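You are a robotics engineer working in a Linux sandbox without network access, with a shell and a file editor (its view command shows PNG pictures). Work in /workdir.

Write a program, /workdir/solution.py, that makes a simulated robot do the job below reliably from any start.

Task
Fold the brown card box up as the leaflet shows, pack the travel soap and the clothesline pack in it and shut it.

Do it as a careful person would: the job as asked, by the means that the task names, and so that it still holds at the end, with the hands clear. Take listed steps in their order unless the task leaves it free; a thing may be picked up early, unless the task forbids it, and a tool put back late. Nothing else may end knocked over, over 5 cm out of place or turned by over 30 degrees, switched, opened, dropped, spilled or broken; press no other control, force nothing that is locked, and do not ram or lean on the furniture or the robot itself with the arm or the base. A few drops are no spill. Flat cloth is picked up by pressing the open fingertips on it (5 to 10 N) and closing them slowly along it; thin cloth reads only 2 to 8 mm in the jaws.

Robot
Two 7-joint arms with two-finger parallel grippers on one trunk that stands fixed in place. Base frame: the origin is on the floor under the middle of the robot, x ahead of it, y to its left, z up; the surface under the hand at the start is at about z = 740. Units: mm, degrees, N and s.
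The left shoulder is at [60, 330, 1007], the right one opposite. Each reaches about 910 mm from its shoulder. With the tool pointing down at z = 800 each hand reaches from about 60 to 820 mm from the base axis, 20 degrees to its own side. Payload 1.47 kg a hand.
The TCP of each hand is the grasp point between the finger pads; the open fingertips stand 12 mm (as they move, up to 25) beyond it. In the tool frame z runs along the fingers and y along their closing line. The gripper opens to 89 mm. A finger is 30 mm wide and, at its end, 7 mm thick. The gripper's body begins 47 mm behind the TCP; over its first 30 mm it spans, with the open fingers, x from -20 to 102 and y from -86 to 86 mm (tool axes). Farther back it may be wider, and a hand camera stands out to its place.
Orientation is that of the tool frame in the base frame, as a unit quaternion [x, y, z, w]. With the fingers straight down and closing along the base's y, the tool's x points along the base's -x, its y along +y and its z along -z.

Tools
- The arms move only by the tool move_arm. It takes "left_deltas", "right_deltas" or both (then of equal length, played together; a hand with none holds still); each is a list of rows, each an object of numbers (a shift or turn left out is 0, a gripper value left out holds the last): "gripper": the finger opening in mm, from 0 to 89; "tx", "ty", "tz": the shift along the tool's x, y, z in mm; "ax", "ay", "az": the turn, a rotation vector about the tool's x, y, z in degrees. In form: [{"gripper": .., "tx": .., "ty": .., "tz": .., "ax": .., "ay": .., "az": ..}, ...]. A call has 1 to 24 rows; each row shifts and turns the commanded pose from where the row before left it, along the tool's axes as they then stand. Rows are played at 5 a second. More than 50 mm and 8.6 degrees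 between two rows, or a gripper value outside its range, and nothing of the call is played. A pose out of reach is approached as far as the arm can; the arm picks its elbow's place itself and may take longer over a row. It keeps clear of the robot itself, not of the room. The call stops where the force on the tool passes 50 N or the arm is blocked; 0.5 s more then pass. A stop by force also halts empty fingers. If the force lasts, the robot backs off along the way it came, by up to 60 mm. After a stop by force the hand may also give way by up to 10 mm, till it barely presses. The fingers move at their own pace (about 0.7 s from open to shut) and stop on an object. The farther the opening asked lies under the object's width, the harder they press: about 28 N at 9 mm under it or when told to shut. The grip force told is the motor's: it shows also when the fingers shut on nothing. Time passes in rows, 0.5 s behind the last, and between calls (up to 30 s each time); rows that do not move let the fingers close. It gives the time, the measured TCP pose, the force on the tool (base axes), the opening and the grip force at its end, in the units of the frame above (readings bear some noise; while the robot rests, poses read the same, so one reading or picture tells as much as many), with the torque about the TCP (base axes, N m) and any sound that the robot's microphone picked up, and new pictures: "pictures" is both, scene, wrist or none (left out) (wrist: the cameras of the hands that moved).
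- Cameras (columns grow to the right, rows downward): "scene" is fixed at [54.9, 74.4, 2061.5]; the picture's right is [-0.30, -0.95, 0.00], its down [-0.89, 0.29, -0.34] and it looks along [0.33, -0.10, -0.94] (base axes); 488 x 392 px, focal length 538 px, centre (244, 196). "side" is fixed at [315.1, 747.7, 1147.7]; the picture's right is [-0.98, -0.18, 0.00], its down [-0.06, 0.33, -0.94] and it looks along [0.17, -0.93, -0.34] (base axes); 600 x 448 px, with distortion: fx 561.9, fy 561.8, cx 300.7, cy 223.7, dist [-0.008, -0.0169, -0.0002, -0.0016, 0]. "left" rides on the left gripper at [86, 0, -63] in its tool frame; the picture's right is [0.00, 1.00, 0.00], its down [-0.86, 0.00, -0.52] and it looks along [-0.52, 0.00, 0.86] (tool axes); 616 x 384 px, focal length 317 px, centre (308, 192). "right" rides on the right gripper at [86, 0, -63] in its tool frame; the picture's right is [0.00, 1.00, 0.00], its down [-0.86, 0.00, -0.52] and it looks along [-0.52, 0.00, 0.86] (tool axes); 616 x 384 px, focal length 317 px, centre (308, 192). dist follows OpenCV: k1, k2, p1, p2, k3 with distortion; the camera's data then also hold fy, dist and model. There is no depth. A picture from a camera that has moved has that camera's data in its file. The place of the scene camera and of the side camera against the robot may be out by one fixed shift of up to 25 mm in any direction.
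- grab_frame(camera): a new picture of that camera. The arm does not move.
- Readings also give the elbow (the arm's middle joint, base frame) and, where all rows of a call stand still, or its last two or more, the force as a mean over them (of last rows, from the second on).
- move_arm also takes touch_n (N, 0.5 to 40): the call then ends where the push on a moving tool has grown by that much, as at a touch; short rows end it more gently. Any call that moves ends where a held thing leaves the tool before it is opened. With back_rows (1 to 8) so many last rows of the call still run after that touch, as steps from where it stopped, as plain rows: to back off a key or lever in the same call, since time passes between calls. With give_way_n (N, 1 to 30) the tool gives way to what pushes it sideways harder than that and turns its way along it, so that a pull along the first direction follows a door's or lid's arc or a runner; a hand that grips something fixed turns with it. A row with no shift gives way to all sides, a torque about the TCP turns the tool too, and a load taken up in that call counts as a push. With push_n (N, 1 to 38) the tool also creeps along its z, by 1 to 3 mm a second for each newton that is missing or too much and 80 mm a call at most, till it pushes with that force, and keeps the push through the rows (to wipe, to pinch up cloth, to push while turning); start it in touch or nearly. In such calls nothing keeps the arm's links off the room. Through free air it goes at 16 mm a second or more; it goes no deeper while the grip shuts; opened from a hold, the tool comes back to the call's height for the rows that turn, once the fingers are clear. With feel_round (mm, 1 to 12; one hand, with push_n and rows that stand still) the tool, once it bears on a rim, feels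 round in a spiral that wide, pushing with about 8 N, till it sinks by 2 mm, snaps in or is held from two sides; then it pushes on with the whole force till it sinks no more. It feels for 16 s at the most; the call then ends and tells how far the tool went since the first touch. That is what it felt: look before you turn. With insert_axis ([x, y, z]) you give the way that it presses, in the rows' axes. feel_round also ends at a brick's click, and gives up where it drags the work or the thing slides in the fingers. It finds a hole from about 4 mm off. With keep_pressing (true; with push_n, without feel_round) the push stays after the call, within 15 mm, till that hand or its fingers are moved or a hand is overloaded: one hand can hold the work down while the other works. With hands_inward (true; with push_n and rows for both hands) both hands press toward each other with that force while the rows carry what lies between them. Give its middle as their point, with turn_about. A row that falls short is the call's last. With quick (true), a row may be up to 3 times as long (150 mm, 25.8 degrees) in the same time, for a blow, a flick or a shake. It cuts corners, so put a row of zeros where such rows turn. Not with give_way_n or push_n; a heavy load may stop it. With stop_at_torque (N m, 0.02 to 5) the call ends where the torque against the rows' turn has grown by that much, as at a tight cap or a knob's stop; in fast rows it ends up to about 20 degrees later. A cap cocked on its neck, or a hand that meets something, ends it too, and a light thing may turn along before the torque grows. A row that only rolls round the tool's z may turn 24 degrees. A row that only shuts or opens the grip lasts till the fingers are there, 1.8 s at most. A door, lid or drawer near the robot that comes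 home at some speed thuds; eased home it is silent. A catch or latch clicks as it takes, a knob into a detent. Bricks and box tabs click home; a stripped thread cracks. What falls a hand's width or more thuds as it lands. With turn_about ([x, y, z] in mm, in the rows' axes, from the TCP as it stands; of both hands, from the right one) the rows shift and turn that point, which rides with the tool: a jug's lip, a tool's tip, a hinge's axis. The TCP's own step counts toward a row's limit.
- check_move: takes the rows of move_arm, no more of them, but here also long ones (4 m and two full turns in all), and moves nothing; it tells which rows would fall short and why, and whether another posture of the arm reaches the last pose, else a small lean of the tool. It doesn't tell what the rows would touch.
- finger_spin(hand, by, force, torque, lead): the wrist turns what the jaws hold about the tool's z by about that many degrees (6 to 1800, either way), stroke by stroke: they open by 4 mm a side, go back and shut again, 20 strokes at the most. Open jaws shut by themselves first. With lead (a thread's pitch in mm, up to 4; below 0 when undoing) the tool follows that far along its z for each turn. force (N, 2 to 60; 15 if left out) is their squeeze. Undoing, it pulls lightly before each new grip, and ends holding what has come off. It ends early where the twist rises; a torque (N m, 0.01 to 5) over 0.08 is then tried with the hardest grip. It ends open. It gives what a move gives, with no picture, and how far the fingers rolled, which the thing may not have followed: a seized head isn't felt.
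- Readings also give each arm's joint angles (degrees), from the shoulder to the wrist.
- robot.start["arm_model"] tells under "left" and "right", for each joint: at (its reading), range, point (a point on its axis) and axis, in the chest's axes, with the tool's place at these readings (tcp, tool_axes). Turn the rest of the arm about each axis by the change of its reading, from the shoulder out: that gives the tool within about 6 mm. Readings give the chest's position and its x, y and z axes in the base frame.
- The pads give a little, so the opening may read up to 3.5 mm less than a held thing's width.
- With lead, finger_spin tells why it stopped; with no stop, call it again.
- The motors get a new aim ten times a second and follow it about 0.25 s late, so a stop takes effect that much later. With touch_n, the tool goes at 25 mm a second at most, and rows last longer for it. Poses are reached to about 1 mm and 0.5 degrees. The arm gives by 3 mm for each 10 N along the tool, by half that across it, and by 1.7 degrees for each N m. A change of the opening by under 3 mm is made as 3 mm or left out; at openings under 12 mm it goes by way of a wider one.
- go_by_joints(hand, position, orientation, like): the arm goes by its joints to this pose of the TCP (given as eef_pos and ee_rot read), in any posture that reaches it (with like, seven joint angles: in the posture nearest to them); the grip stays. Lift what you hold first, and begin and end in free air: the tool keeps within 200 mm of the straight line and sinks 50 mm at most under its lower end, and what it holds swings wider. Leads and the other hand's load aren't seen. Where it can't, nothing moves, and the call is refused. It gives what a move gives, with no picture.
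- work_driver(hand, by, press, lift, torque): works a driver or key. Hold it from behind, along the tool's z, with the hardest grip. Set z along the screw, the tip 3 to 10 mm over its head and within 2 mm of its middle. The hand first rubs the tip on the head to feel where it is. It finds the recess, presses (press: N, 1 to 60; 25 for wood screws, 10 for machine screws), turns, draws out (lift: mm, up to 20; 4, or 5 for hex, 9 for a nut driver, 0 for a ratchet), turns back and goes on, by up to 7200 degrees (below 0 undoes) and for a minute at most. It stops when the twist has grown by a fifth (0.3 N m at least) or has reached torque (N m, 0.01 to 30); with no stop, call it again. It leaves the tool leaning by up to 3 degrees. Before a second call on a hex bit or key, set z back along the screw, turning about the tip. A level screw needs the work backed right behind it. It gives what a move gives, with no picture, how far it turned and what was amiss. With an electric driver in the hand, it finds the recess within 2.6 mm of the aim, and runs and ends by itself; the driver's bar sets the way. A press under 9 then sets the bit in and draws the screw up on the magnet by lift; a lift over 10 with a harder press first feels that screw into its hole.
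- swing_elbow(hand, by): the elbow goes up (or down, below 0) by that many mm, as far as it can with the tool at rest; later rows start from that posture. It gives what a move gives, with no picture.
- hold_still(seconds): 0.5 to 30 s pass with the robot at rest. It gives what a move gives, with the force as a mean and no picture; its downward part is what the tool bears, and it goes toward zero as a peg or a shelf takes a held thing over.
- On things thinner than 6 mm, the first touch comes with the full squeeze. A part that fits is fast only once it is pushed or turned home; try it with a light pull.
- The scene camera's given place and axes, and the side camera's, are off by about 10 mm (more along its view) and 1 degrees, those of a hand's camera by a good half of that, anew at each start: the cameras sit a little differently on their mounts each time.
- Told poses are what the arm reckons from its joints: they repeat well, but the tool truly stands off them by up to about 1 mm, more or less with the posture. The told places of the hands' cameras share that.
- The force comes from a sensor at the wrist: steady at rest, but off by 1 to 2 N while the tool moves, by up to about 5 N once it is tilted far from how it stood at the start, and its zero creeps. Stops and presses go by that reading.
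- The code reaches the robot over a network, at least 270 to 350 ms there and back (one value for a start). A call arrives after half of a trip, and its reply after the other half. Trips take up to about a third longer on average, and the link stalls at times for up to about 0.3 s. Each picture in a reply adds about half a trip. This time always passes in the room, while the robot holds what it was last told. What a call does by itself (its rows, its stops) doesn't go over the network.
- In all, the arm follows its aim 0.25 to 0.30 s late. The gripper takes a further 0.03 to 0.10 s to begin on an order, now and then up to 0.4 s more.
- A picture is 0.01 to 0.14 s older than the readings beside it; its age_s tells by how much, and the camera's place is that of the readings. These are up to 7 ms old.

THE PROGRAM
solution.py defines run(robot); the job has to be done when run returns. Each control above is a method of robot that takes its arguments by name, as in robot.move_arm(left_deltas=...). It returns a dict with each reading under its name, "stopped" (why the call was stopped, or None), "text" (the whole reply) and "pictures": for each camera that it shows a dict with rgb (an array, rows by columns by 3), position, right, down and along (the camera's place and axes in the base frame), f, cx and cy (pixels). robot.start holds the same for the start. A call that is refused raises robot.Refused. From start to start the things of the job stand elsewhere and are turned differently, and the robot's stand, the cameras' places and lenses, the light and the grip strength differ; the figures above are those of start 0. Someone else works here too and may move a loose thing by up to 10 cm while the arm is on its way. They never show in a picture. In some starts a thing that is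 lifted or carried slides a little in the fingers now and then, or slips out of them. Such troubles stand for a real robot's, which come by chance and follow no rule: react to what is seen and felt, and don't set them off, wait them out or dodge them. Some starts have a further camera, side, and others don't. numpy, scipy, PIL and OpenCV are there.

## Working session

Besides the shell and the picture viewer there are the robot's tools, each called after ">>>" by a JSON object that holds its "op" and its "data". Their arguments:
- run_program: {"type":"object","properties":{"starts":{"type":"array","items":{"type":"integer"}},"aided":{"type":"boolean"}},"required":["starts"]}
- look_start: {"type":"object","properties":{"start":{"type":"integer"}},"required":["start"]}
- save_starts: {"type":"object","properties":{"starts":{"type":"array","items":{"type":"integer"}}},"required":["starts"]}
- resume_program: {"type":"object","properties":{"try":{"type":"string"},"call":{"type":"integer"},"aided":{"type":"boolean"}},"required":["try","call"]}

Start 0 reads:
time_s: 0.0
left_eef_pos: [400.7, 231.8, 1048.7]
left_ee_rot: [0.0, 1.0, 0.0, 0.001]
left_wrist_force: [0.0, 0.0, 0.0]
left_wrist_torque: [0.0, 0.0, 0.0]
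left_width: 88.7
left_grasp_force: 0.0
left_joint angles: [81.9, -42.0, -47.4, 125.3, -29.6, 86.5, -135.1]
left_elbow: [74.8, 503.1, 1248.9]
right_eef_pos: [500.3, -107.0, 1028.5]
right_ee_rot: [0.0, 1.0, 0.0, 0.0]
right_wrist_force: [0.0, 0.0, 0.0]
right_wrist_torque: [0.0, 0.0, 0.0]
right_width: 88.7
right_grasp_force: 0.1
right_joint angles: [11.4, 3.0, 15.9, 103.4, -0.9, 73.7, -152.5]
right_elbow: [122.1, -303.1, 1297.0]
chest position: [-0.0, 0.0, 1006.9]
chest axes: [[1.0, -0.0004, 0.0], [0.0004, 1.0, 0.0], [0.0, 0.0, 1.0]]
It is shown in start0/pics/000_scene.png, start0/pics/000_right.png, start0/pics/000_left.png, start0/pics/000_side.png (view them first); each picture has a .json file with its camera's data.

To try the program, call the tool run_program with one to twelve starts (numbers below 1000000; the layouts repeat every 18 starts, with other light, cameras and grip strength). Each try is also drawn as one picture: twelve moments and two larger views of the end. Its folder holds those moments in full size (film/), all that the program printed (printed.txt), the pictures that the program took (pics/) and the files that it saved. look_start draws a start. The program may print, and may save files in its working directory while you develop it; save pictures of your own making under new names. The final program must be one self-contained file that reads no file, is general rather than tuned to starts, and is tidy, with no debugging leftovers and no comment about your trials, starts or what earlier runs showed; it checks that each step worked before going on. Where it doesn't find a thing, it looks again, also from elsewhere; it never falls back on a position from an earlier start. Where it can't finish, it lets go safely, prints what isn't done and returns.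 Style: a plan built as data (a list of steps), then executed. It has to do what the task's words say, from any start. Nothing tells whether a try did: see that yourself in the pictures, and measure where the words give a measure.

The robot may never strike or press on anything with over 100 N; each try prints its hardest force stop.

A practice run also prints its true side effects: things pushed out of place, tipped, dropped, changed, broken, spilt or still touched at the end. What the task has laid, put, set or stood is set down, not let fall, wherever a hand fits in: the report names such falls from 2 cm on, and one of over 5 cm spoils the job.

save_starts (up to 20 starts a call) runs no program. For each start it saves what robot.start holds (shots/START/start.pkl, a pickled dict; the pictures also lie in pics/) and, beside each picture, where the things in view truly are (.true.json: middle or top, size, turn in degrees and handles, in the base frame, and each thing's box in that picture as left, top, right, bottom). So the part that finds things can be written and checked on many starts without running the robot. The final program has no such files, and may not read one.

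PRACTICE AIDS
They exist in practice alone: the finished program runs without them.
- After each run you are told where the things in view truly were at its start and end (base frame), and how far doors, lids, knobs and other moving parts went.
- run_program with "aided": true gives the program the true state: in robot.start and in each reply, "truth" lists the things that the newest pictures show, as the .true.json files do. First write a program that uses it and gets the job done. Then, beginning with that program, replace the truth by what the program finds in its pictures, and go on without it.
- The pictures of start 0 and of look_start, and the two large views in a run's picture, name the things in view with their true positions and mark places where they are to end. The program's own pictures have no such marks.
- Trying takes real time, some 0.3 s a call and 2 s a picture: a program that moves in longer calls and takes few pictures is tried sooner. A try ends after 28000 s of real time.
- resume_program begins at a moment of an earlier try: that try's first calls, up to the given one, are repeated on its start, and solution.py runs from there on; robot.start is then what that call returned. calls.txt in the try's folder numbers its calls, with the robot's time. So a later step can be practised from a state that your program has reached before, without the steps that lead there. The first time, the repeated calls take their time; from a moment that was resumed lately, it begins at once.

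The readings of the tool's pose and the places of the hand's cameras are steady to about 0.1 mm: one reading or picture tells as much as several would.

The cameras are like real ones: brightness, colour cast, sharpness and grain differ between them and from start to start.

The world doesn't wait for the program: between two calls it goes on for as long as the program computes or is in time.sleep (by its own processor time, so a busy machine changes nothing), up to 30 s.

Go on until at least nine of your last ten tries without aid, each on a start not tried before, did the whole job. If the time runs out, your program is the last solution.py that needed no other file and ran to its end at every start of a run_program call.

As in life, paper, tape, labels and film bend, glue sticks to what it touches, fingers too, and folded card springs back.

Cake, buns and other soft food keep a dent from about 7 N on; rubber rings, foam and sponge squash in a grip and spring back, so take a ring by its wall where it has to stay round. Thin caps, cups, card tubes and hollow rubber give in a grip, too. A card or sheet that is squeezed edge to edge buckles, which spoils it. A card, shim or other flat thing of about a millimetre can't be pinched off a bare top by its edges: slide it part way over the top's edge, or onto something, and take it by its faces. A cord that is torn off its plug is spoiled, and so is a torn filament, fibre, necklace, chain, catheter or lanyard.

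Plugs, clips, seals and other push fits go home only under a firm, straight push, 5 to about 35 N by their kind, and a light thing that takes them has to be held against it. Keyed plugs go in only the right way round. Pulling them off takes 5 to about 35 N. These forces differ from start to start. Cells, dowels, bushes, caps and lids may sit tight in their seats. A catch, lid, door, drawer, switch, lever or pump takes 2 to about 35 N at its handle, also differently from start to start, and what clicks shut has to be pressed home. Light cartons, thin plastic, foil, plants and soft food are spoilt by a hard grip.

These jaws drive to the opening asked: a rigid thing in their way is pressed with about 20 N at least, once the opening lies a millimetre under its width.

```bash
cd /workdir; ls -laR . | head -50; for f in start0/pics/*.json; do echo $f; cat $f; echo; done; nproc; free -g; python3 -c "import cv2, scipy, numpy; print(cv2.__version__, scipy.__version__, numpy.__version__)"; python3 --version
```

```text
.:
total 16
drwxr-xr-x  4 agent agent 4096 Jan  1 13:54 .
drwxr-xr-x 22 root  root  4096 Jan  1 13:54 ..
drwxr-xr-x  2 agent agent 4096 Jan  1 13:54 pics
drwxr-xr-x  3 agent agent 4096 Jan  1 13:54 start0

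./pics:
total 8
drwxr-xr-x 2 agent agent 4096 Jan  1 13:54 .
drwxr-xr-x 4 agent agent 4096 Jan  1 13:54 ..

./start0:
total 12
drwxr-xr-x 3 agent agent 4096 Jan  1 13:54 .
drwxr-xr-x 4 agent agent 4096 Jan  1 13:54 ..
drwxr-xr-x 2 agent agent 4096 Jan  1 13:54 pics

./start0/pics:
total 1404
drwxr-xr-x 2 agent agent   4096 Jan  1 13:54 .
drwxr-xr-x 3 agent agent   4096 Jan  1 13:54 ..
-rw-r--r-- 1 agent agent    194 Jan  1  1970 000_left.json
-rw-r--r-- 1 agent agent 356794 Jan  1  1970 000_left.png
-rw-r--r-- 1 agent agent    191 Jan  1  1970 000_right.json
-rw-r--r-- 1 agent agent 290405 Jan  1  1970 000_right.png
-rw-r--r-- 1 agent agent    194 Jan  1  1970 000_scene.json
-rw-r--r-- 1 agent agent 317221 Jan  1  1970 000_scene.png
-rw-r--r-- 1 agent agent    276 Jan  1  1970 000_side.json
-rw-r--r-- 1 agent agent 438714 Jan  1  1970 000_side.png
start0/pics/000_left.json
{"position": [314.9, 231.5, 1111.5], "right": [-0.0018, 1.0, -0.0001], "down": [0.8541, 0.0017, 0.5202], "along": [0.5202, 0.0008, -0.8541], "f": 316.9, "cx": 308.0, "cy": 192.0, "age_s": 0.037}
start0/pics/000_right.json
{"position": [414.0, -107.5, 1092.3], "right": [-0.0019, 1.0, 0.0013], "down": [0.855, 0.001, 0.5187], "along": [0.5187, 0.0021, -0.855], "f": 316.9, "cx": 308.0, "cy": 192.0, "age_s": 0.027}
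start0/pics/000_scene.json
{"position": [54.9, 74.4, 2061.5], "right": [-0.3044, -0.9525, 0.0], "down": [-0.8949, 0.286, -0.3425], "along": [0.3263, -0.1043, -0.9395], "f": 538.5, "cx": 244.0, "cy": 196.0, "age_s": 0.043}
start0/pics/000_side.json
{"position": [315.1, 747.7, 1147.7], "right": [-0.9843, -0.1768, 0.0], "down": [-0.0592, 0.3297, -0.9422], "along": [0.1665, -0.9274, -0.335], "f": 561.9, "cx": 300.7, "cy": 223.7, "fy": 561.8, "dist": [-0.008, -0.0169, -0.0002, -0.0016, 0], "model": "radial", "age_s": 0.037}
2
               total        used        free      shared  buff/cache   available
Mem:               3           0           3           0           0           3
Swap:              0           0           0
4.12.0 1.16.1 2.3.5
Python 3.13.15
```

View /workdir/start0/pics/000_scene.png

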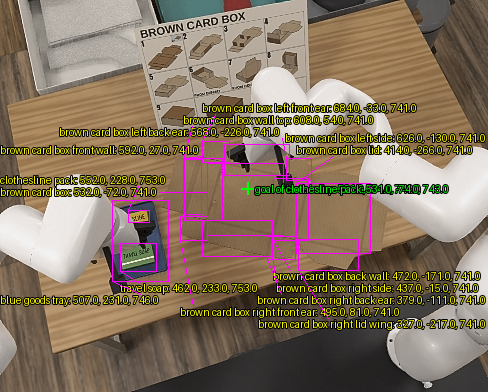

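View /workdir/start0/pics/000_right.png

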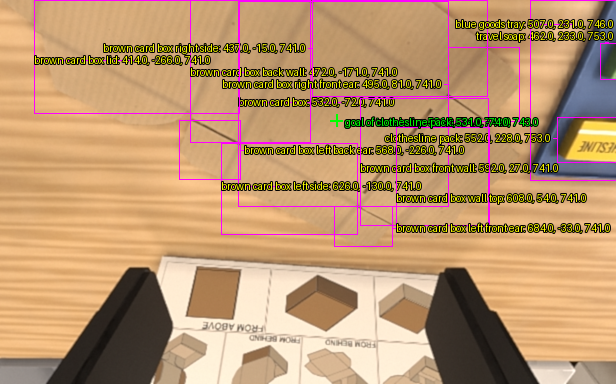

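View /workdir/start0/pics/000_left.png

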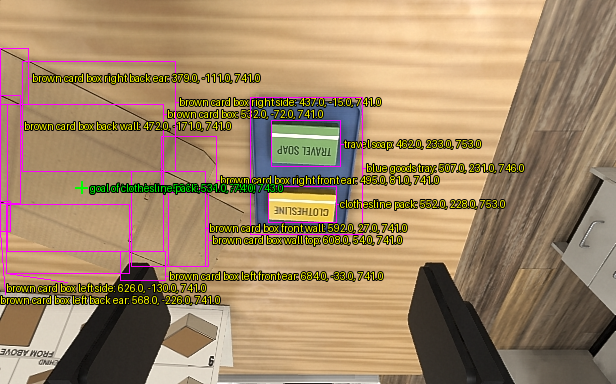

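View /workdir/start0/pics/000_side.png

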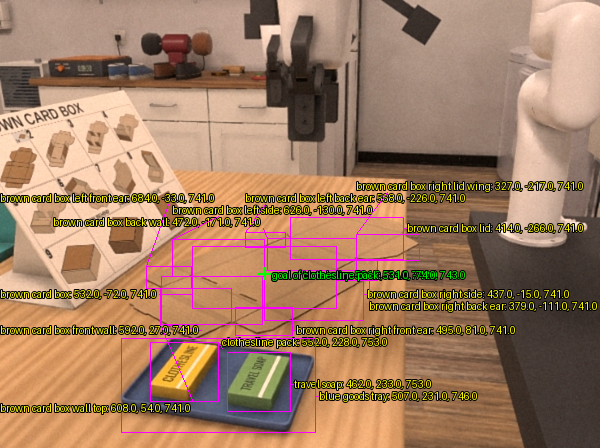

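>>> {"op": "save_starts", "data": {"starts": [0,1,2,3,4,5,6,7,8,9,10,11,12,13,14,15,16,17]}}

```text
shots/0: start.pkl, pics/000_scene.true.json, pics/000_right.true.json, pics/000_left.true.json, pics/000_side.true.json
shots/1: start.pkl, pics/000_scene.true.json, pics/000_right.true.json, pics/000_left.true.json, pics/000_side.true.json
shots/2: start.pkl, pics/000_scene.true.json, pics/000_right.true.json, pics/000_left.true.json, pics/000_side.true.json
shots/3: start.pkl, pics/000_scene.true.json, pics/000_right.true.json, pics/000_left.true.json, pics/000_side.true.json
shots/4: start.pkl, pics/000_scene.true.json, pics/000_right.true.json, pics/000_left.true.json, pics/000_side.true.json
shots/5: start.pkl, pics/000_scene.true.json, pics/000_right.true.json, pics/000_left.true.json, pics/000_side.true.json
shots/6: start.pkl, pics/000_scene.true.json, pics/000_right.true.json, pics/000_left.true.json, pics/000_side.true.json
shots/7: start.pkl, pics/000_scene.true.json, pics/000_right.true.json, pics/000_left.true.json, pics/000_side.true.json
shots/8: start.pkl, pics/000_scene.true.json, pics/000_right.true.json, pics/000_left.true.json, pics/000_side.true.json
shots/9: start.pkl, pics/000_scene.true.json, pics/000_right.true.json, pics/000_left.true.json, pics/000_side.true.json
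shots/10: start.pkl, pics/000_scene.true.json, pics/000_right.true.json, pics/000_left.true.json, pics/000_side.true.json
shots/11: start.pkl, pics/000_scene.true.json, pics/000_right.true.json, pics/000_left.true.json, pics/000_side.true.json
shots/12: start.pkl, pics/000_scene.true.json, pics/000_right.true.json, pics/000_left.true.json, pics/000_side.true.json
shots/13: start.pkl, pics/000_scene.true.json, pics/000_right.true.json, pics/000_left.true.json, pics/000_side.true.json
shots/14: start.pkl, pics/000_scene.true.json, pics/000_right.true.json, pics/000_left.true.json, pics/000_side.true.json
shots/15: start.pkl, pics/000_scene.true.json, pics/000_right.true.json, pics/000_left.true.json, pics/000_side.true.json
shots/16: start.pkl, pics/000_scene.true.json, pics/000_right.true.json, pics/000_left.true.json, pics/000_side.true.json
shots/17: start.pkl, pics/000_scene.true.json, pics/000_right.true.json, pics/000_left.true.json, pics/000_side.true.json
```

```bash
cd /workdir; ls -R shots/0; cat shots/0/pics/000_scene.true.json; echo; python3 -c "
import pickle
d=pickle.load(open('shots/0/start.pkl','rb'))
for k,v in d.items():
    if k=='pictures':
        for c,p in v.items(): print(c,{a:(b if a!='rgb' else b.shape) for a,b in p.items()})
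    else: print(k,':',v)
"
```

```text
shots/0:
pics
start.pkl

shots/0/pics:
000_left.json
000_left.png
000_left.true.json
000_right.json
000_right.png
000_right.true.json
000_scene.json
000_scene.png
000_scene.true.json
000_side.json
000_side.png
000_side.true.json
{"time_s": 0.0, "things": [{"name": "brown card box", "centre": [532.0, -72.0, 741.0], "size": [163.0, 173.0, 3.0], "yaw": 149.0, "tilt": 0, "foot_top_z": [740.0, 743.0], "box": [207, 163, 283, 235]}, {"name": "travel soap", "centre": [462.0, 233.0, 753.0], "size": [80.0, 50.0, 17.0], "yaw": -93.0, "tilt": 0, "foot_top_z": [745.0, 762.0], "box": [120, 243, 156, 271]}, {"name": "brown card box inside", "top": [531.0, -74.0, 743.0], "size": [136.0, 136.0], "yaw": 149.0}, {"name": "clothesline pack", "centre": [552.0, 228.0, 753.0], "size": [90.0, 45.0, 17.0], "yaw": -93.0, "tilt": 0, "foot_top_z": [745.0, 762.0], "box": [128, 210, 149, 222]}, {"name": "brown card box back wall", "centre": [472.0, -171.0, 741.0], "moves": "turns", "axis": [-0.86, 0.52, 0.0], "pivot": [487.0, -146.0, 741.0], "now": -0.0, "shut_open": [90.0, 0.0], "box": [273, 178, 308, 240]}, {"name": "brown card box right side", "centre": [437.0, -15.0, 741.0], "moves": "turns", "axis": [0.52, 0.86, 0.0], "pivot": [462.0, -30.0, 741.0], "now": -0.0, "shut_open": [90.0, 0.0], "box": [202, 220, 272, 256]}, {"name": "brown card box right back ear", "centre": [379.0, -111.0, 741.0], "handles": [[371.0, -133.0, 741.0]], "moves": "turns", "axis": [-0.86, 0.52, 0.0], "pivot": [393.0, -86.0, 741.0], "now": 0.0, "shut_open": [90.0, 0.0], "box": [267, 236, 295, 259]}, {"name": "brown card box left side", "centre": [626.0, -130.0, 741.0], "moves": "turns", "axis": [-0.52, -0.86, 0.0], "pivot": [601.0, -115.0, 741.0], "now": -0.0, "shut_open": [90.0, 0.0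], "box": [224, 144, 289, 175]}, {"name": "brown card box left back ear", "centre": [568.0, -226.0, 741.0], "handles": [[546.0, -239.0, 741.0]], "moves": "turns", "axis": [-0.86, 0.52, 0.0], "pivot": [584.0, -201.0, 741.0], "now": 0.0, "shut_open": [90.0, 0.0], "box": [286, 158, 311, 180]}, {"name": "blue goods tray", "centre": [507.0, 231.0, 746.0], "size": [130.0, 190.0, 12.0], "yaw": -93.0, "tilt": 0, "foot_top_z": [740.0, 752.0], "box": [112, 200, 168, 281]}, {"name": "brown card box front wall", "centre": [592.0, 27.0, 741.0], "moves": "turns", "axis": [0.86, -0.52, 0.0], "pivot": [576.0, 2.0, 741.0], "now": -0.0, "shut_open": [90.0, 0.0], "box": [184, 158, 222, 220]}, {"name": "brown card box lid", "centre": [414.0, -266.0, 741.0], "moves": "turns", "axis": [-0.86, 0.52, 0.0], "pivot": [457.0, -196.0, 741.0], "now": 0.0, "shut_open": [90.0, 0.0], "box": [296, 183, 370, 253]}, {"name": "brown card box right front ear", "centre": [495.0, 81.0, 741.0], "handles": [[511.0, 98.0, 741.0]], "moves": "turns", "axis": [0.86, -0.52, 0.0], "pivot": [479.0, 56.0, 741.0], "now": -0.0, "shut_open": [90.0, 0.0], "box": [180, 216, 207, 240]}, {"name": "brown card box wall top", "centre": [608.0, 54.0, 741.0], "moves": "turns", "axis": [0.86, -0.52, 0.0], "pivot": [606.0, 51.0, 741.0], "now": -0.0, "shut_open": [90.0, 0.0], "box": [183, 159, 201, 214]}, {"name": "brown card box left front ear", "centre": [684.0, -33.0, 741.0], "handles": [[686.0, -8.0, 741.0]], "moves": "turns", "axis": [0.86, -0.52, 0.0], "pivot": [670.0, -59.0, 741.0], "now": -0.0, "shut_open": [90.0, 0.0], "box": [202, 141, 229, 162]}, {"name": "brown card box right lid wing", "centre": [327.0, -217.0, 741.0], "handles": [[303.0, -219.0, 741.0]], "moves": "turns", "axis": [0.52, 0.86, 0.0], "pivot": [348.0, -226.0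, 741.0], "now": 0.0, "shut_open": [90.0, 0.0], "box": [298, 239, 358, 270]}]}
stopped : None
text : time_s: 0.0
left_eef_pos: [400.7, 231.8, 1048.7]
left_ee_rot: [0.0, 1.0, 0.0, 0.001]
left_wrist_force: [0.0, 0.0, 0.0]
left_wrist_torque: [0.0, 0.0, 0.0]
left_width: 88.7
left_grasp_force: 0.0
left_joint angles: [81.9, -42.0, -47.4, 125.3, -29.6, 86.5, -135.1]
left_elbow: [74.8, 503.1, 1248.9]
right_eef_pos: [500.3, -107.0, 1028.5]
right_ee_rot: [0.0, 1.0, 0.0, 0.0]
right_wrist_force: [0.0, 0.0, 0.0]
right_wrist_torque: [0.0, 0.0, 0.0]
right_width: 88.7
right_grasp_force: 0.1
right_joint angles: [11.4, 3.0, 15.9, 103.4, -0.9, 73.7, -152.5]
right_elbow: [122.1, -303.1, 1297.0]
chest position: [-0.0, 0.0, 1006.9]
chest axes: [[1.0, -0.0004, 0.0], [0.0004, 1.0, 0.0], [0.0, 0.0, 1.0]]
time_s : 0.0
left_eef_pos : [400.7, 231.8, 1048.7]
left_ee_rot : [0.0, 1.0, 0.0, 0.001]
left_wrist_force : [0.0, 0.0, 0.0]
left_wrist_torque : [0.0, 0.0, 0.0]
left_width : 88.7
left_grasp_force : 0.0
left_joint angles : [81.9, -42.0, -47.4, 125.3, -29.6, 86.5, -135.1]
left_elbow : [74.8, 503.1, 1248.9]
right_eef_pos : [500.3, -107.0, 1028.5]
right_ee_rot : [0.0, 1.0, 0.0, 0.0]
right_wrist_force : [0.0, 0.0, 0.0]
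right_wrist_torque : [0.0, 0.0, 0.0]
right_width : 88.7
right_grasp_force : 0.1
right_joint angles : [11.4, 3.0, 15.9, 103.4, -0.9, 73.7, -152.5]
right_elbow : [122.1, -303.1, 1297.0]
chest position : [-0.0, 0.0, 1006.9]
chest axes : [[1.0, -0.0004, 0.0], [0.0004, 1.0, 0.0], [0.0, 0.0, 1.0]]
scene {'position': array([  54.9,   74.4, 2061.5]), 'right': array([-0.3044, -0.9525,  0.    ]), 'down': array([-0.8949,  0.286 , -0.3425]), 'along': array([ 0.3263, -0.1043, -0.9395]), 'f': 538.5, 'cx': 244.0, 'cy': 196.0, 'age_s': 0.043, 'rgb': (392, 488, 3)}
right {'position': array([ 414. , -107.5, 1092.3]), 'right': array([-0.0019,  1.    ,  0.0013]), 'down': array([0.855 , 0.001 , 0.5187]), 'along': array([ 0.5187,  0.0021, -0.855 ]), 'f': 316.9, 'cx': 308.0, 'cy': 192.0, 'age_s': 0.027, 'rgb': (384, 616, 3)}
left {'position': array([ 314.9,  231.5, 1111.5]), 'right': array([-1.8e-03,  1.0e+00, -1.0e-04]), 'down': array([0.8541, 0.0017, 0.5202]), 'along': array([ 5.202e-01,  8.000e-04, -8.541e-01]), 'f': 316.9, 'cx': 308.0, 'cy': 192.0, 'age_s': 0.037, 'rgb': (384, 616, 3)}
side {'position': array([ 315.1,  747.7, 1147.7]), 'right': array([-0.9843, -0.1768,  0.    ]), 'down': array([-0.0592,  0.3297, -0.9422]), 'along': array([ 0.1665, -0.9274, -0.335 ]), 'f': 561.9, 'cx': 300.7, 'cy': 223.7, 'fy': 561.8, 'dist': array([-0.008 , -0.0169, -0.0002, -0.0016,  0.    ]), 'model': 'radial', 'age_s': 0.037, 'rgb': (448, 600, 3)}
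arm_model : {'left': {'at': [81.94, -41.98, -47.38, 125.27, -29.6, 86.47, -135.07], 'range': [[-175.0, 175.0], [-116.0, 118.0], [-175.0, 175.0], [-3.0, 181.0], [-175.0, 175.0], [-95.0, 178.0], [-175.0, 175.0]], 'point': [[60.0, 330.0, 0.0], [60.0, 330.0, 0.0], [32.5, 524.1, 217.8], [74.5, 503.3, 241.6], [346.3, 286.0, 288.5], [346.3, 286.0, 288.5], [400.3, 232.2, 191.7]], 'axis': [[0.0, 0.0, -1.0], [0.9901, 0.1401, 0.0], [0.0937, -0.6623, -0.7433], [0.5938, 0.6365, -0.4922], [-0.7066, 0.7052, 0.0594], [0.7064, 0.7078, 0.001], [-0.0022, 0.0008, 1.0]], 'slides': [False, False, False, False, False, False, False], 'tcp': [400.7, 232.1, 41.9], 'tool_axes': [[-1.0, 0.0003, -0.0022], [0.0003, 1.0, -0.0008], [0.0022, -0.0008, -1.0]]}, 'right': {'at': [11.37, 3.04, 15.93, 103.37, -0.86, 73.68, -152.45], 'range': [[-175.0, 175.0], [-116.0, 118.0], [-175.0, 175.0], [-3.0, 181.0], [-175.0, 175.0], [-95.0, 178.0], [-175.0, 175.0]], 'point': [[60.0, -330.0, 0.0], [60.0, -330.0, 0.0], [75.2, -326.9, 292.6], [121.8, -302.9, 289.9], [433.1, -141.9, 268.3], [433.1, -141.9, 268.3], [500.6, -106.7, 171.3]], 'axis': [[0.0, 0.0, 1.0], [-0.1972, 0.9804, 0.0], [0.0519, 0.0104, 0.9986], [-0.4584, 0.8886, 0.0145], [0.8512, 0.4436, -0.2804], [-0.4621, 0.8868, 0.0002], [0.0005, 0.0005, -1.0]], 'slides': [False, False, False, False, False, False, False], 'tcp': [500.7, -106.7, 21.5], 'tool_axes': [[-1.0, 0.0004, -0.0005], [0.0004, 1.0, 0.0005], [0.0005, 0.0005, -1.0]]}}
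```

```bash
cd /workdir; mkdir -p view; python3 -c "
import pickle, numpy as np, cv2
ims=[]
for s in range(18):
    d=pickle.load(open(f'shots/{s}/start.pkl','rb'))
    p=d['pictures']
    print(s,list(p.keys()),p['scene']['rgb'].shape, p['scene']['position'], d['left_eef_pos'], d['right_eef_pos'], d['chest position'])
    im=cv2.resize(p['scene']['rgb'][:,:,::-1],(488,392)).copy()
    cv2.putText(im,str(s),(5,25),0,1,(0,0,255),2)
    ims.append(im)
for k in range(2):
    a=ims[9*k:9*k+9]
    cv2.imwrite(f'view/scenes{k}.png',np.vstack([np.hstack(a[3*i:3*i+3]) for i in range(3)]))
"
```

```text
0 ['scene', 'right', 'left', 'side'] (392, 488, 3) [  54.9   74.4 2061.5] [400.7, 231.8, 1048.7] [500.3, -107.0, 1028.5] [-0.0, 0.0, 1006.9]
1 ['scene', 'right', 'left', 'side'] (392, 488, 3) [ 712.9 -120.5 1727.5] [449.7, 109.2, 1039.0] [423.9, -182.9, 1020.0] [-0.1, -0.1, 1007.2]
2 ['scene', 'right', 'left', 'side'] (392, 488, 3) [ 267.9   93.4 1712.4] [418.5, 198.2, 1066.4] [419.8, -194.4, 1072.8] [0.0, -0.0, 1007.0]
3 ['scene', 'right', 'left', 'side'] (392, 488, 3) [ 620.8 -248.3 1739.1] [377.2, 104.4, 1118.8] [441.6, -341.1, 1052.3] [-0.1, -0.0, 1006.9]
4 ['scene', 'right', 'left', 'side'] (392, 488, 3) [ 575.9 -575.  1732.7] [462.7, 26.4, 1037.3] [362.3, -287.3, 1124.9] [-0.1, 0.0, 1006.9]
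5 ['scene', 'right', 'left', 'side'] (392, 488, 3) [ 470.5  109.8 2122.3] [354.1, 166.9, 1093.7] [372.9, -120.9, 1076.6] [0.1, -0.1, 1006.9]
6 ['scene', 'right', 'left', 'side'] (392, 488, 3) [  34.2 -118.9 2098.9] [366.9, 135.3, 1120.9] [436.6, -153.8, 1033.8] [0.0, 0.0, 1007.0]
7 ['scene', 'right', 'left', 'side'] (392, 488, 3) [ 657.5  102.3 1734.4] [409.2, 303.5, 1118.4] [384.1, -76.1, 1093.6] [-0.2, 0.0, 1007.0]
8 ['scene', 'right', 'left', 'side'] (392, 488, 3) [ 371.7  -84.2 1820.2] [364.7, 144.0, 1124.9] [409.2, -270.2, 1102.7] [0.1, 0.0, 1007.1]
9 ['scene', 'right', 'left', 'side'] (392, 488, 3) [ 295.7  -12.2 1718.5] [355.7, 164.6, 1101.4] [433.9, -259.6, 1024.0] [-0.1, 0.1, 1007.1]
10 ['scene', 'right', 'left', 'side'] (392, 488, 3) [  36.5 -269.8 2102.9] [436.9, 152.9, 1044.4] [549.8, -330.4, 1044.6] [0.1, 0.1, 1007.0]
11 ['scene', 'right', 'left', 'side'] (392, 488, 3) [ 574.5 -286.3 1852.8] [390.0, 35.4, 1092.9] [358.3, -291.9, 1102.7] [-0.0, -0.2, 1006.9]
12 ['scene', 'right', 'left', 'side'] (392, 488, 3) [  79.1 -799.2 1367.3] [408.4, 217.5, 1054.7] [439.1, -146.7, 1048.3] [-0.1, 0.2, 1007.1]
13 ['scene', 'right', 'left', 'side'] (392, 488, 3) [ 309.1  108.  1789.1] [361.4, 151.8, 1092.4] [343.1, -190.5, 1116.3] [0.1, 0.0, 1007.1]
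14 ['scene', 'right', 'left', 'side'] (392, 488, 3) [ 790.1  -54.7 1697.9] [427.5, 177.5, 1029.4] [420.4, -194.8, 1039.9] [-0.0, -0.0, 1007.1]
15 ['scene', 'right', 'left', 'side'] (392, 488, 3) [ 193.2 -298.8 1745.4] [461.6, -32.9, 996.4] [416.3, -451.3, 1125.8] [-0.1, -0.1, 1007.0]
16 ['scene', 'right', 'left', 'side'] (392, 488, 3) [ 620.1 -199.1 1778.7] [436.6, 154.2, 1043.9] [442.6, -134.0, 1037.4] [-0.0, 0.1, 1007.0]
17 ['scene', 'right', 'left', 'side'] (392, 488, 3) [  77.7   -2.6 2123. ] [423.5, 185.4, 1066.9] [417.0, -200.4, 1058.8] [0.2, 0.1, 1007.1]
```

View /workdir/view/scenes0.png

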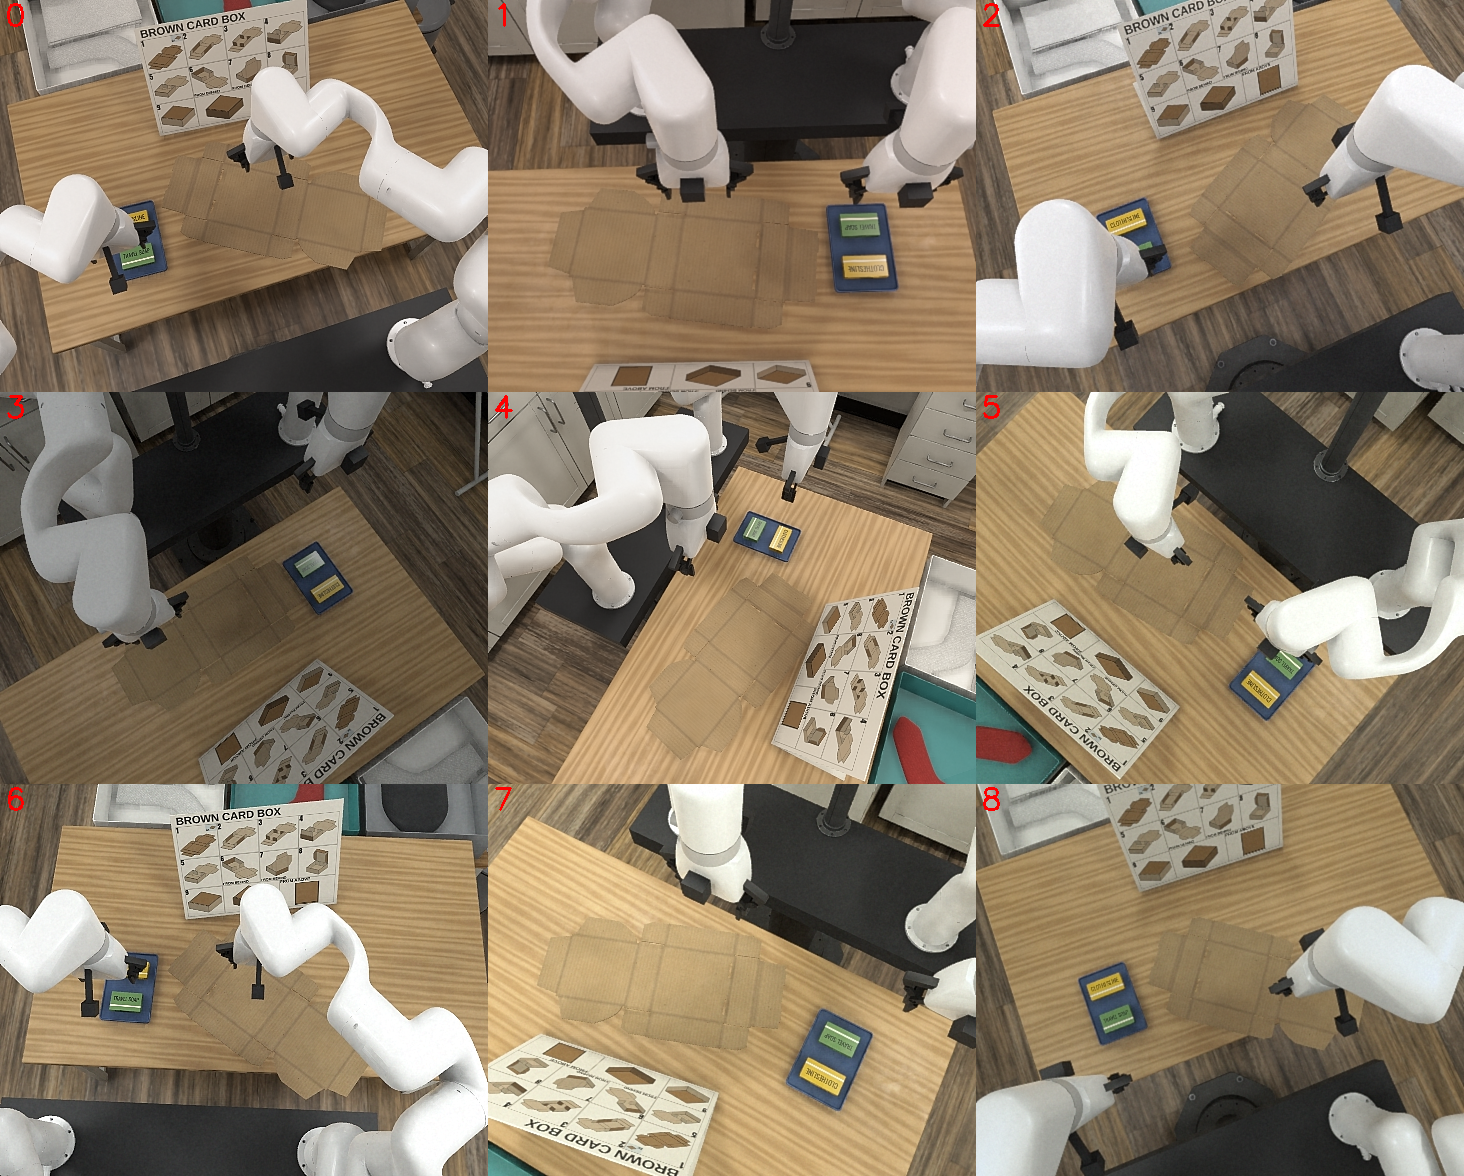

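View /workdir/view/scenes1.png

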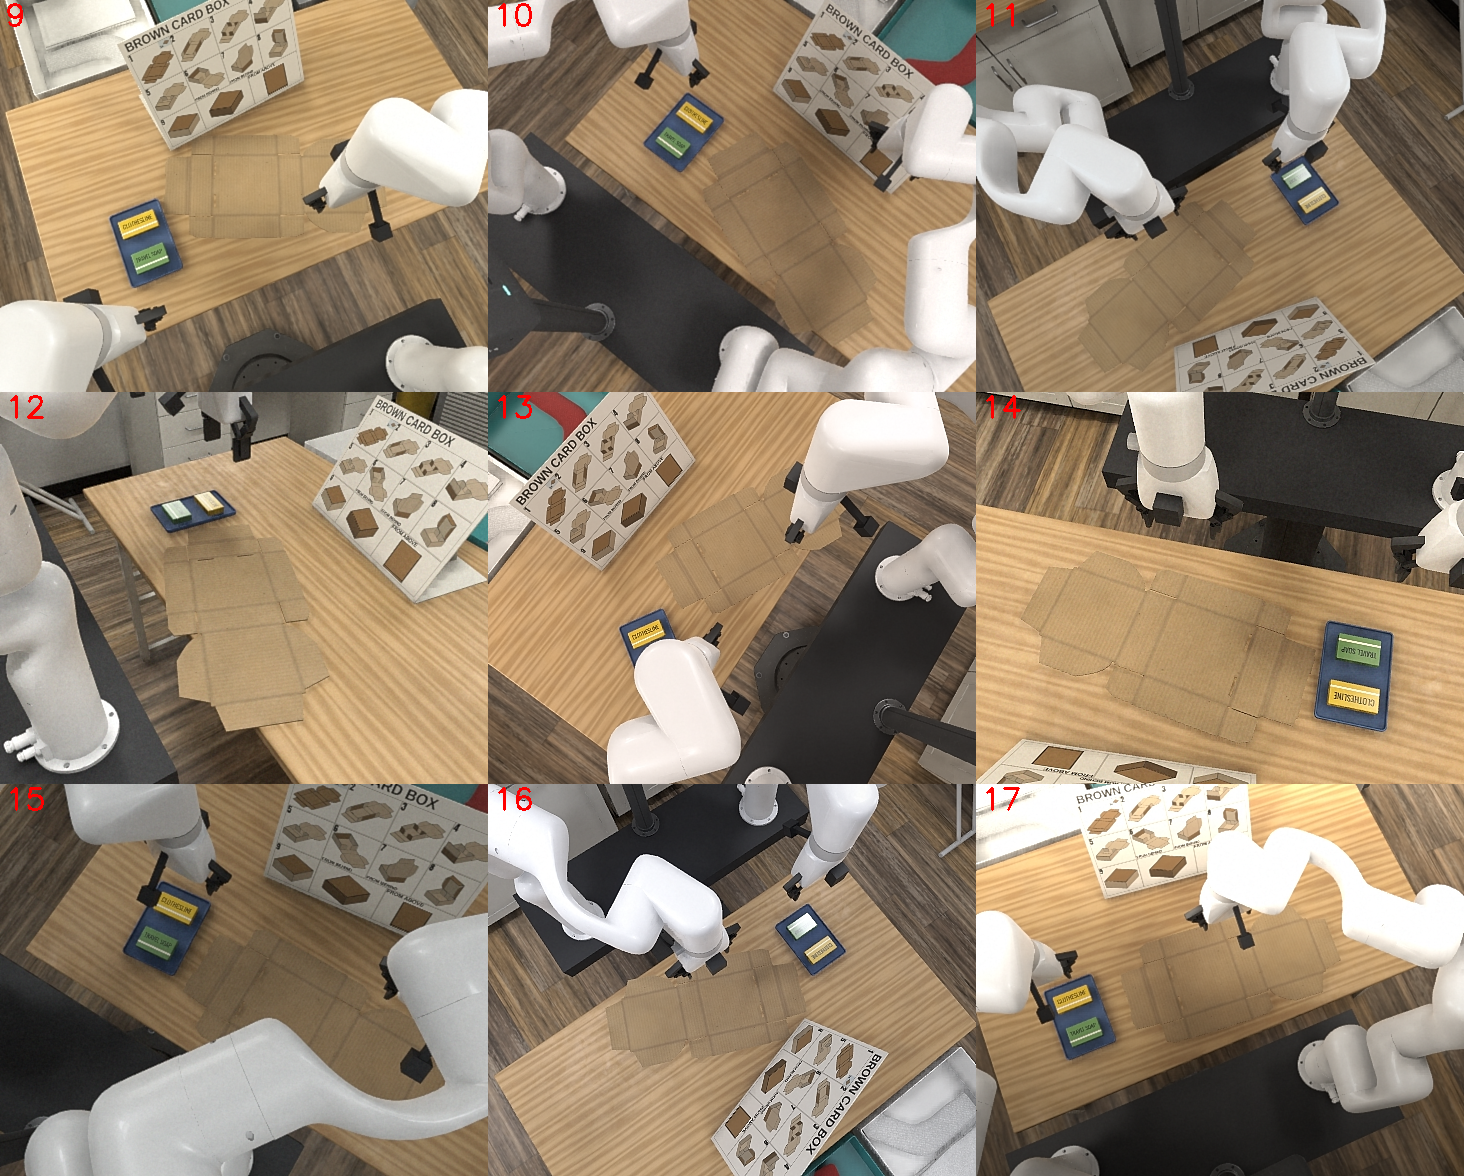

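```bash
cd /workdir; python3 -c "
import json,glob,numpy as np
allp={}
for s in range(18):
    T={}
    for f in glob.glob(f'shots/{s}/pics/*.true.json'):
        for t in json.load(open(f))['things']: T[t['name']]=t
    b=T['brown card box']
    print(s,b['centre'],b['yaw'],b['size'],'|',[(n[:6],T[n]['centre'],T[n]['yaw'],T[n]['size']) for n in T if not n.startswith('brown')])
    c=np.array(b['centre']); a=np.radians(b['yaw']); R=np.array([[np.cos(a),-np.sin(a),0],[np.sin(a),np.cos(a),0],[0,0,1]])
    for n,t in T.items():
        if 'pivot' in t:
            allp.setdefault(n,[]).append(np.r_[(np.array(t['centre'])-c)@R,(np.array(t['pivot'])-c)@R,np.array(t['axis'])@R,((np.array(t['handles'][0])-c)@R if 'handles' in t else np.zeros(3)),t['shut_open']])
        if 'top' in t: allp.setdefault(n,[]).append(np.r_[(np.array(t['top'])-c)@R,t['size']])
np.set_printoptions(precision=2,suppress=True,linewidth=200)
for n,v in allp.items():
    v=np.array(v); print(n[15:].ljust(20),len(v),v.mean(0), v.std(0).max().round(2))
"
```

```text
0 [532.0, -72.0, 741.0] 149.0 [163.0, 173.0, 3.0] | [('travel', [462.0, 233.0, 753.0], -93.0, [80.0, 50.0, 17.0]), ('clothe', [552.0, 228.0, 753.0], -93.0, [90.0, 45.0, 17.0]), ('blue g', [507.0, 231.0, 746.0], -93.0, [130.0, 190.0, 12.0])]
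1 [469.0, -163.0, 741.0] 172.0 [163.0, 173.0, 3.0] | [('travel', [415.0, 140.0, 753.0], -90.0, [80.0, 50.0, 17.0]), ('clothe', [505.0, 140.0, 753.0], -90.0, [90.0, 45.0, 17.0]), ('blue g', [460.0, 140.0, 746.0], -90.0, [130.0, 190.0, 12.0])]
2 [529.0, -148.0, 741.0] -151.0 [163.0, 173.0, 3.0] | [('travel', [515.0, 190.0, 753.0], -90.0, [80.0, 50.0, 17.0]), ('clothe', [605.0, 190.0, 753.0], -90.0, [90.0, 45.0, 17.0]), ('blue g', [560.0, 190.0, 746.0], -90.0, [130.0, 190.0, 12.0])]
3 [469.0, -192.0, 741.0] -180.0 [163.0, 173.0, 3.0] | [('travel', [465.0, 90.0, 753.0], -90.0, [80.0, 50.0, 17.0]), ('clothe', [555.0, 90.0, 753.0], -90.0, [90.0, 45.0, 17.0]), ('blue g', [510.0, 90.0, 746.0], -90.0, [130.0, 190.0, 12.0])]
4 [495.0, -295.0, 741.0] 165.0 [163.0, 173.0, 3.0] | [('travel', [365.0, 40.0, 753.0], -90.0, [80.0, 50.0, 17.0]), ('clothe', [455.0, 40.0, 753.0], -90.0, [90.0, 45.0, 17.0]), ('blue g', [410.0, 40.0, 746.0], -90.0, [130.0, 190.0, 12.0])]
5 [388.0, -125.0, 741.0] -169.0 [163.0, 173.0, 3.0] | [('travel', [365.0, 240.0, 753.0], -90.0, [80.0, 50.0, 17.0]), ('clothe', [455.0, 240.0, 753.0], -90.0, [90.0, 45.0, 17.0]), ('blue g', [410.0, 240.0, 746.0], -90.0, [130.0, 190.0, 12.0])]
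6 [453.0, -130.0, 741.0] 145.0 [163.0, 173.0, 3.0] | [('travel', [415.0, 179.0, 753.0], -92.0, [80.0, 50.0, 17.0]), ('clothe', [505.0, 176.0, 753.0], -92.0, [90.0, 45.0, 17.0])]
7 [449.0, -111.0, 741.0] -161.0 [163.0, 173.0, 3.0] | [('travel', [415.0, 240.0, 753.0], -90.0, [80.0, 50.0, 17.0]), ('clothe', [505.0, 240.0, 753.0], -90.0, [90.0, 45.0, 17.0]), ('blue g', [460.0, 240.0, 746.0], -90.0, [130.0, 190.0, 12.0])]
8 [512.0, -176.0, 741.0] 144.0 [163.0, 173.0, 3.0] | [('travel', [515.0, 140.0, 753.0], -90.0, [80.0, 50.0, 17.0]), ('clothe', [605.0, 140.0, 753.0], -90.0, [90.0, 45.0, 17.0]), ('blue g', [560.0, 140.0, 746.0], -90.0, [130.0, 190.0, 12.0])]
9 [603.0, -146.0, 741.0] 158.0 [163.0, 173.0, 3.0] | [('travel', [515.0, 140.0, 753.0], -90.0, [80.0, 50.0, 17.0]), ('clothe', [605.0, 140.0, 753.0], -90.0, [90.0, 45.0, 17.0]), ('blue g', [560.0, 140.0, 746.0], -90.0, [130.0, 190.0, 12.0])]
10 [384.0, -176.0, 741.0] 159.0 [163.0, 173.0, 3.0] | [('travel', [365.0, 140.0, 753.0], -90.0, [80.0, 50.0, 17.0]), ('clothe', [455.0, 140.0, 753.0], -90.0, [90.0, 45.0, 17.0]), ('blue g', [410.0, 140.0, 746.0], -90.0, [130.0, 190.0, 12.0]), ('box le', [723.0, -192.0, 873.0], -97.0, [420.0, 193.0, 265.0])]
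11 [415.0, -279.0, 741.0] -169.0 [163.0, 173.0, 3.0] | [('travel', [365.0, 140.0, 753.0], -90.0, [80.0, 50.0, 17.0]), ('clothe', [455.0, 140.0, 753.0], -90.0, [90.0, 45.0, 17.0]), ('blue g', [410.0, 140.0, 746.0], -90.0, [130.0, 190.0, 12.0])]
12 [445.0, -139.0, 741.0] 158.0 [163.0, 173.0, 3.0] | [('travel', [460.0, 155.0, 753.0], -94.0, [80.0, 50.0, 17.0]), ('clothe', [550.0, 149.0, 753.0], -94.0, [90.0, 45.0, 17.0]), ('blue g', [505.0, 152.0, 746.0], -94.0, [130.0, 190.0, 12.0])]
13 [486.0, -151.0, 741.0] 154.0 [163.0, 173.0, 3.0] | [('travel', [468.0, 225.0, 753.0], -122.0, [80.0, 50.0, 17.0]), ('clothe', [544.0, 177.0, 753.0], -122.0, [90.0, 45.0, 17.0]), ('blue g', [506.0, 201.0, 746.0], -122.0, [130.0, 190.0, 12.0])]
14 [523.0, -153.0, 741.0] 172.0 [163.0, 173.0, 3.0] | [('travel', [465.0, 140.0, 753.0], -90.0, [80.0, 50.0, 17.0]), ('clothe', [555.0, 140.0, 753.0], -90.0, [90.0, 45.0, 17.0]), ('blue g', [510.0, 140.0, 746.0], -90.0, [130.0, 190.0, 12.0])]
15 [380.0, -285.0, 741.0] -180.0 [163.0, 173.0, 3.0] | [('travel', [364.0, 26.0, 753.0], -84.0, [80.0, 50.0, 17.0]), ('clothe', [453.0, 35.0, 753.0], -84.0, [90.0, 45.0, 17.0]), ('blue g', [409.0, 31.0, 746.0], -84.0, [130.0, 190.0, 12.0])]
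16 [521.0, -115.0, 741.0] 157.0 [163.0, 173.0, 3.0] | [('travel', [462.0, 189.0, 753.0], -91.0, [80.0, 50.0, 17.0]), ('clothe', [552.0, 189.0, 753.0], -91.0, [90.0, 45.0, 17.0]), ('blue g', [507.0, 189.0, 746.0], -91.0, [130.0, 190.0, 12.0])]
17 [383.0, -143.0, 741.0] 175.0 [163.0, 173.0, 3.0] | [('travel', [365.0, 190.0, 753.0], -90.0, [80.0, 50.0, 17.0]), ('clothe', [455.0, 190.0, 753.0], -90.0, [90.0, 45.0, 17.0]), ('blue g', [410.0, 190.0, 746.0], -90.0, [130.0, 190.0, 12.0])]
inside               18 [ -0.18   1.94   2.   136.   136.  ] 0.44
back wall            18 [ -0.21 115.96   0.    -0.19  86.86   0.     1.     0.     0.     0.     0.     0.    90.     0.  ] 0.64
right side           17 [110.47   0.24   0.    81.33   0.1    0.     0.    -1.     0.     0.     0.     0.    90.     0.  ] 0.58
right back ear       16 [110.32 112.84   0.   111.03  83.41   0.     1.     0.     0.   106.15 135.41   0.    90.     0.  ] 0.78
left side            17 [-110.81    0.26    0.    -81.66    0.29    0.     -0.      1.      0.      0.      0.      0.     90.      0.  ] 0.58
left back ear        17 [-110.65  112.93    0.   -111.37   83.53    0.      1.      0.      0.    -99.14  135.48    0.     90.      0.  ] 0.71
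front wall           18 [  -0.06 -115.56    0.     -0.04  -86.37    0.     -1.     -0.      0.      0.      0.      0.     90.      0.  ] 0.66
lid                  14 [  0.17 226.43   0.     0.17 144.79   0.     1.    -0.     0.     0.     0.     0.    90.     0.  ] 1.08
right front ear      16 [ 110.18 -112.55    0.    110.88  -83.18    0.     -1.      0.      0.    105.86 -135.04    0.     90.      0.  ] 0.72
wall top             15 [  -0.17 -147.91    0.     -0.15 -144.41    0.     -1.     -0.      0.      0.      0.      0.     90.      0.  ] 0.75
left front ear       12 [-110.57 -112.43    0.   -111.51  -82.93    0.     -1.     -0.      0.    -99.33 -135.01    0.     90.      0.  ] 0.74
right lid wing       10 [ 99.37 229.99   0.    76.75 226.59   0.     0.    -1.     0.   118.75 244.15   0.    90.     0.  ] 1.4
inner wall           15 [  -0.   -179.85    0.     -0.1  -151.2     0.     -1.     -0.      0.     -0.09 -200.62    0.     90.      0.  ] 1.06
left lid wing        7 [ -99.67  230.31    0.    -77.11  226.5     0.     -0.      1.      0.   -119.19  244.23    0.     90.      0.  ] 1.2
lid flap             3 [  0.32 332.07   0.     0.09 307.77   0.     1.     0.     0.     0.44 349.62   0.    90.     0.  ] 1.82
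```

>>> {"op": "look_start", "data": {"start": 12}}

```text
time_s: 0.0
left_eef_pos: [408.4, 217.5, 1054.7]
left_ee_rot: [0.0, 1.0, 0.0, 0.0]
left_wrist_force: [0.0, 0.0, 0.0]
left_wrist_torque: [0.0, 0.0, 0.0]
left_width: 88.8
left_grasp_force: 0.0
left_joint angles: [37.2, -23.0, -15.9, 124.2, -6.3, 78.2, -156.2]
left_elbow: [15.2, 383.1, 1296.0]
right_eef_pos: [439.1, -146.7, 1048.3]
right_ee_rot: [0.0, 1.0, 0.0, 0.0]
right_wrist_force: [0.0, 0.0, 0.0]
right_wrist_torque: [0.0, 0.0, 0.0]
right_width: 88.8
right_grasp_force: 0.1
right_joint angles: [83.3, -18.7, -49.7, 115.2, -14.5, 77.6, -141.6]
right_elbow: [92.0, -396.1, 1294.9]
chest position: [-0.1, 0.2, 1007.1]
chest axes: [[1.0, -0.0004, 0.0], [0.0004, 1.0, 0.0], [0.0, 0.0, 1.0]]
pictures: runs/002_start12/pics/000_scene.png, runs/002_start12/pics/000_right.png, runs/002_start12/pics/000_left.png, runs/002_start12/pics/000_side.png
```

```bash
cd /workdir; cat > solution.py <<'EOF'
import numpy as np, cv2
from scipy.spatial.transform import Rotation as Rot

def pose(r, h):
    return np.array(r[h+'_eef_pos']), Rot.from_quat(r[h+'_ee_rot']).as_matrix()

def rows_to(p0, R0, p1, R1, step=45, turn=8):
    rv = Rot.from_matrix(R0.T @ R1).as_rotvec(degrees=True)
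    n = max(1, int(np.ceil(max(np.linalg.norm(p1-p0)/step, np.linalg.norm(rv)/turn))))
    out = []; R = R0
    for i in range(n):
        t = R.T @ (p1-p0)/n
        out.append(dict(tx=t[0], ty=t[1], tz=t[2], ax=rv[0]/n, ay=rv[1]/n, az=rv[2]/n))
        R = R @ Rot.from_rotvec(rv/n, degrees=True).as_matrix()
    return [{k: float(v) for k, v in o.items()} for o in out]

DOWN = np.diag([-1., 1., -1.])
CAM = np.array([86., 0, -63])
def look(at, along, dist, yaw):
    # camera along = (-.52,0,.86) in tool
    pitch = along  # degrees below horizontal
    R = Rot.from_euler('z', yaw, degrees=True).as_matrix() @ Rot.from_euler('y', -(58.8-pitch), degrees=True).as_matrix() @ DOWN
    a = R @ np.array([-.518, 0, .855])
    return at - a*dist - R @ CAM, R

def run(robot):
    r = robot.start
    c = np.array([723., -192, 873]); yaw = -7
    ey = Rot.from_euler('z', yaw, degrees=True).apply([0, 1, 0])
    up = Rot.from_euler('z', yaw, degrees=True).apply([np.sin(np.radians(35)), 0, np.cos(np.radians(35))])
    def go(p, R):
        nonlocal r
        rows = rows_to(*pose(r, 'right'), p, R)
        while rows:
            r = robot.move_arm(right_deltas=rows[:24]); rows = rows[24:]
        r2 = robot.grab_frame(camera='right')
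        print(p, r['text'])
    go(*look(c-up*40, 35, 300, yaw))
    for v in (70, -10, -90):
        for u in (-100, 100):
            go(*look(c+ey*u+up*(v-15), 35, 170, yaw))
EOF
```

```text
(no output)
```

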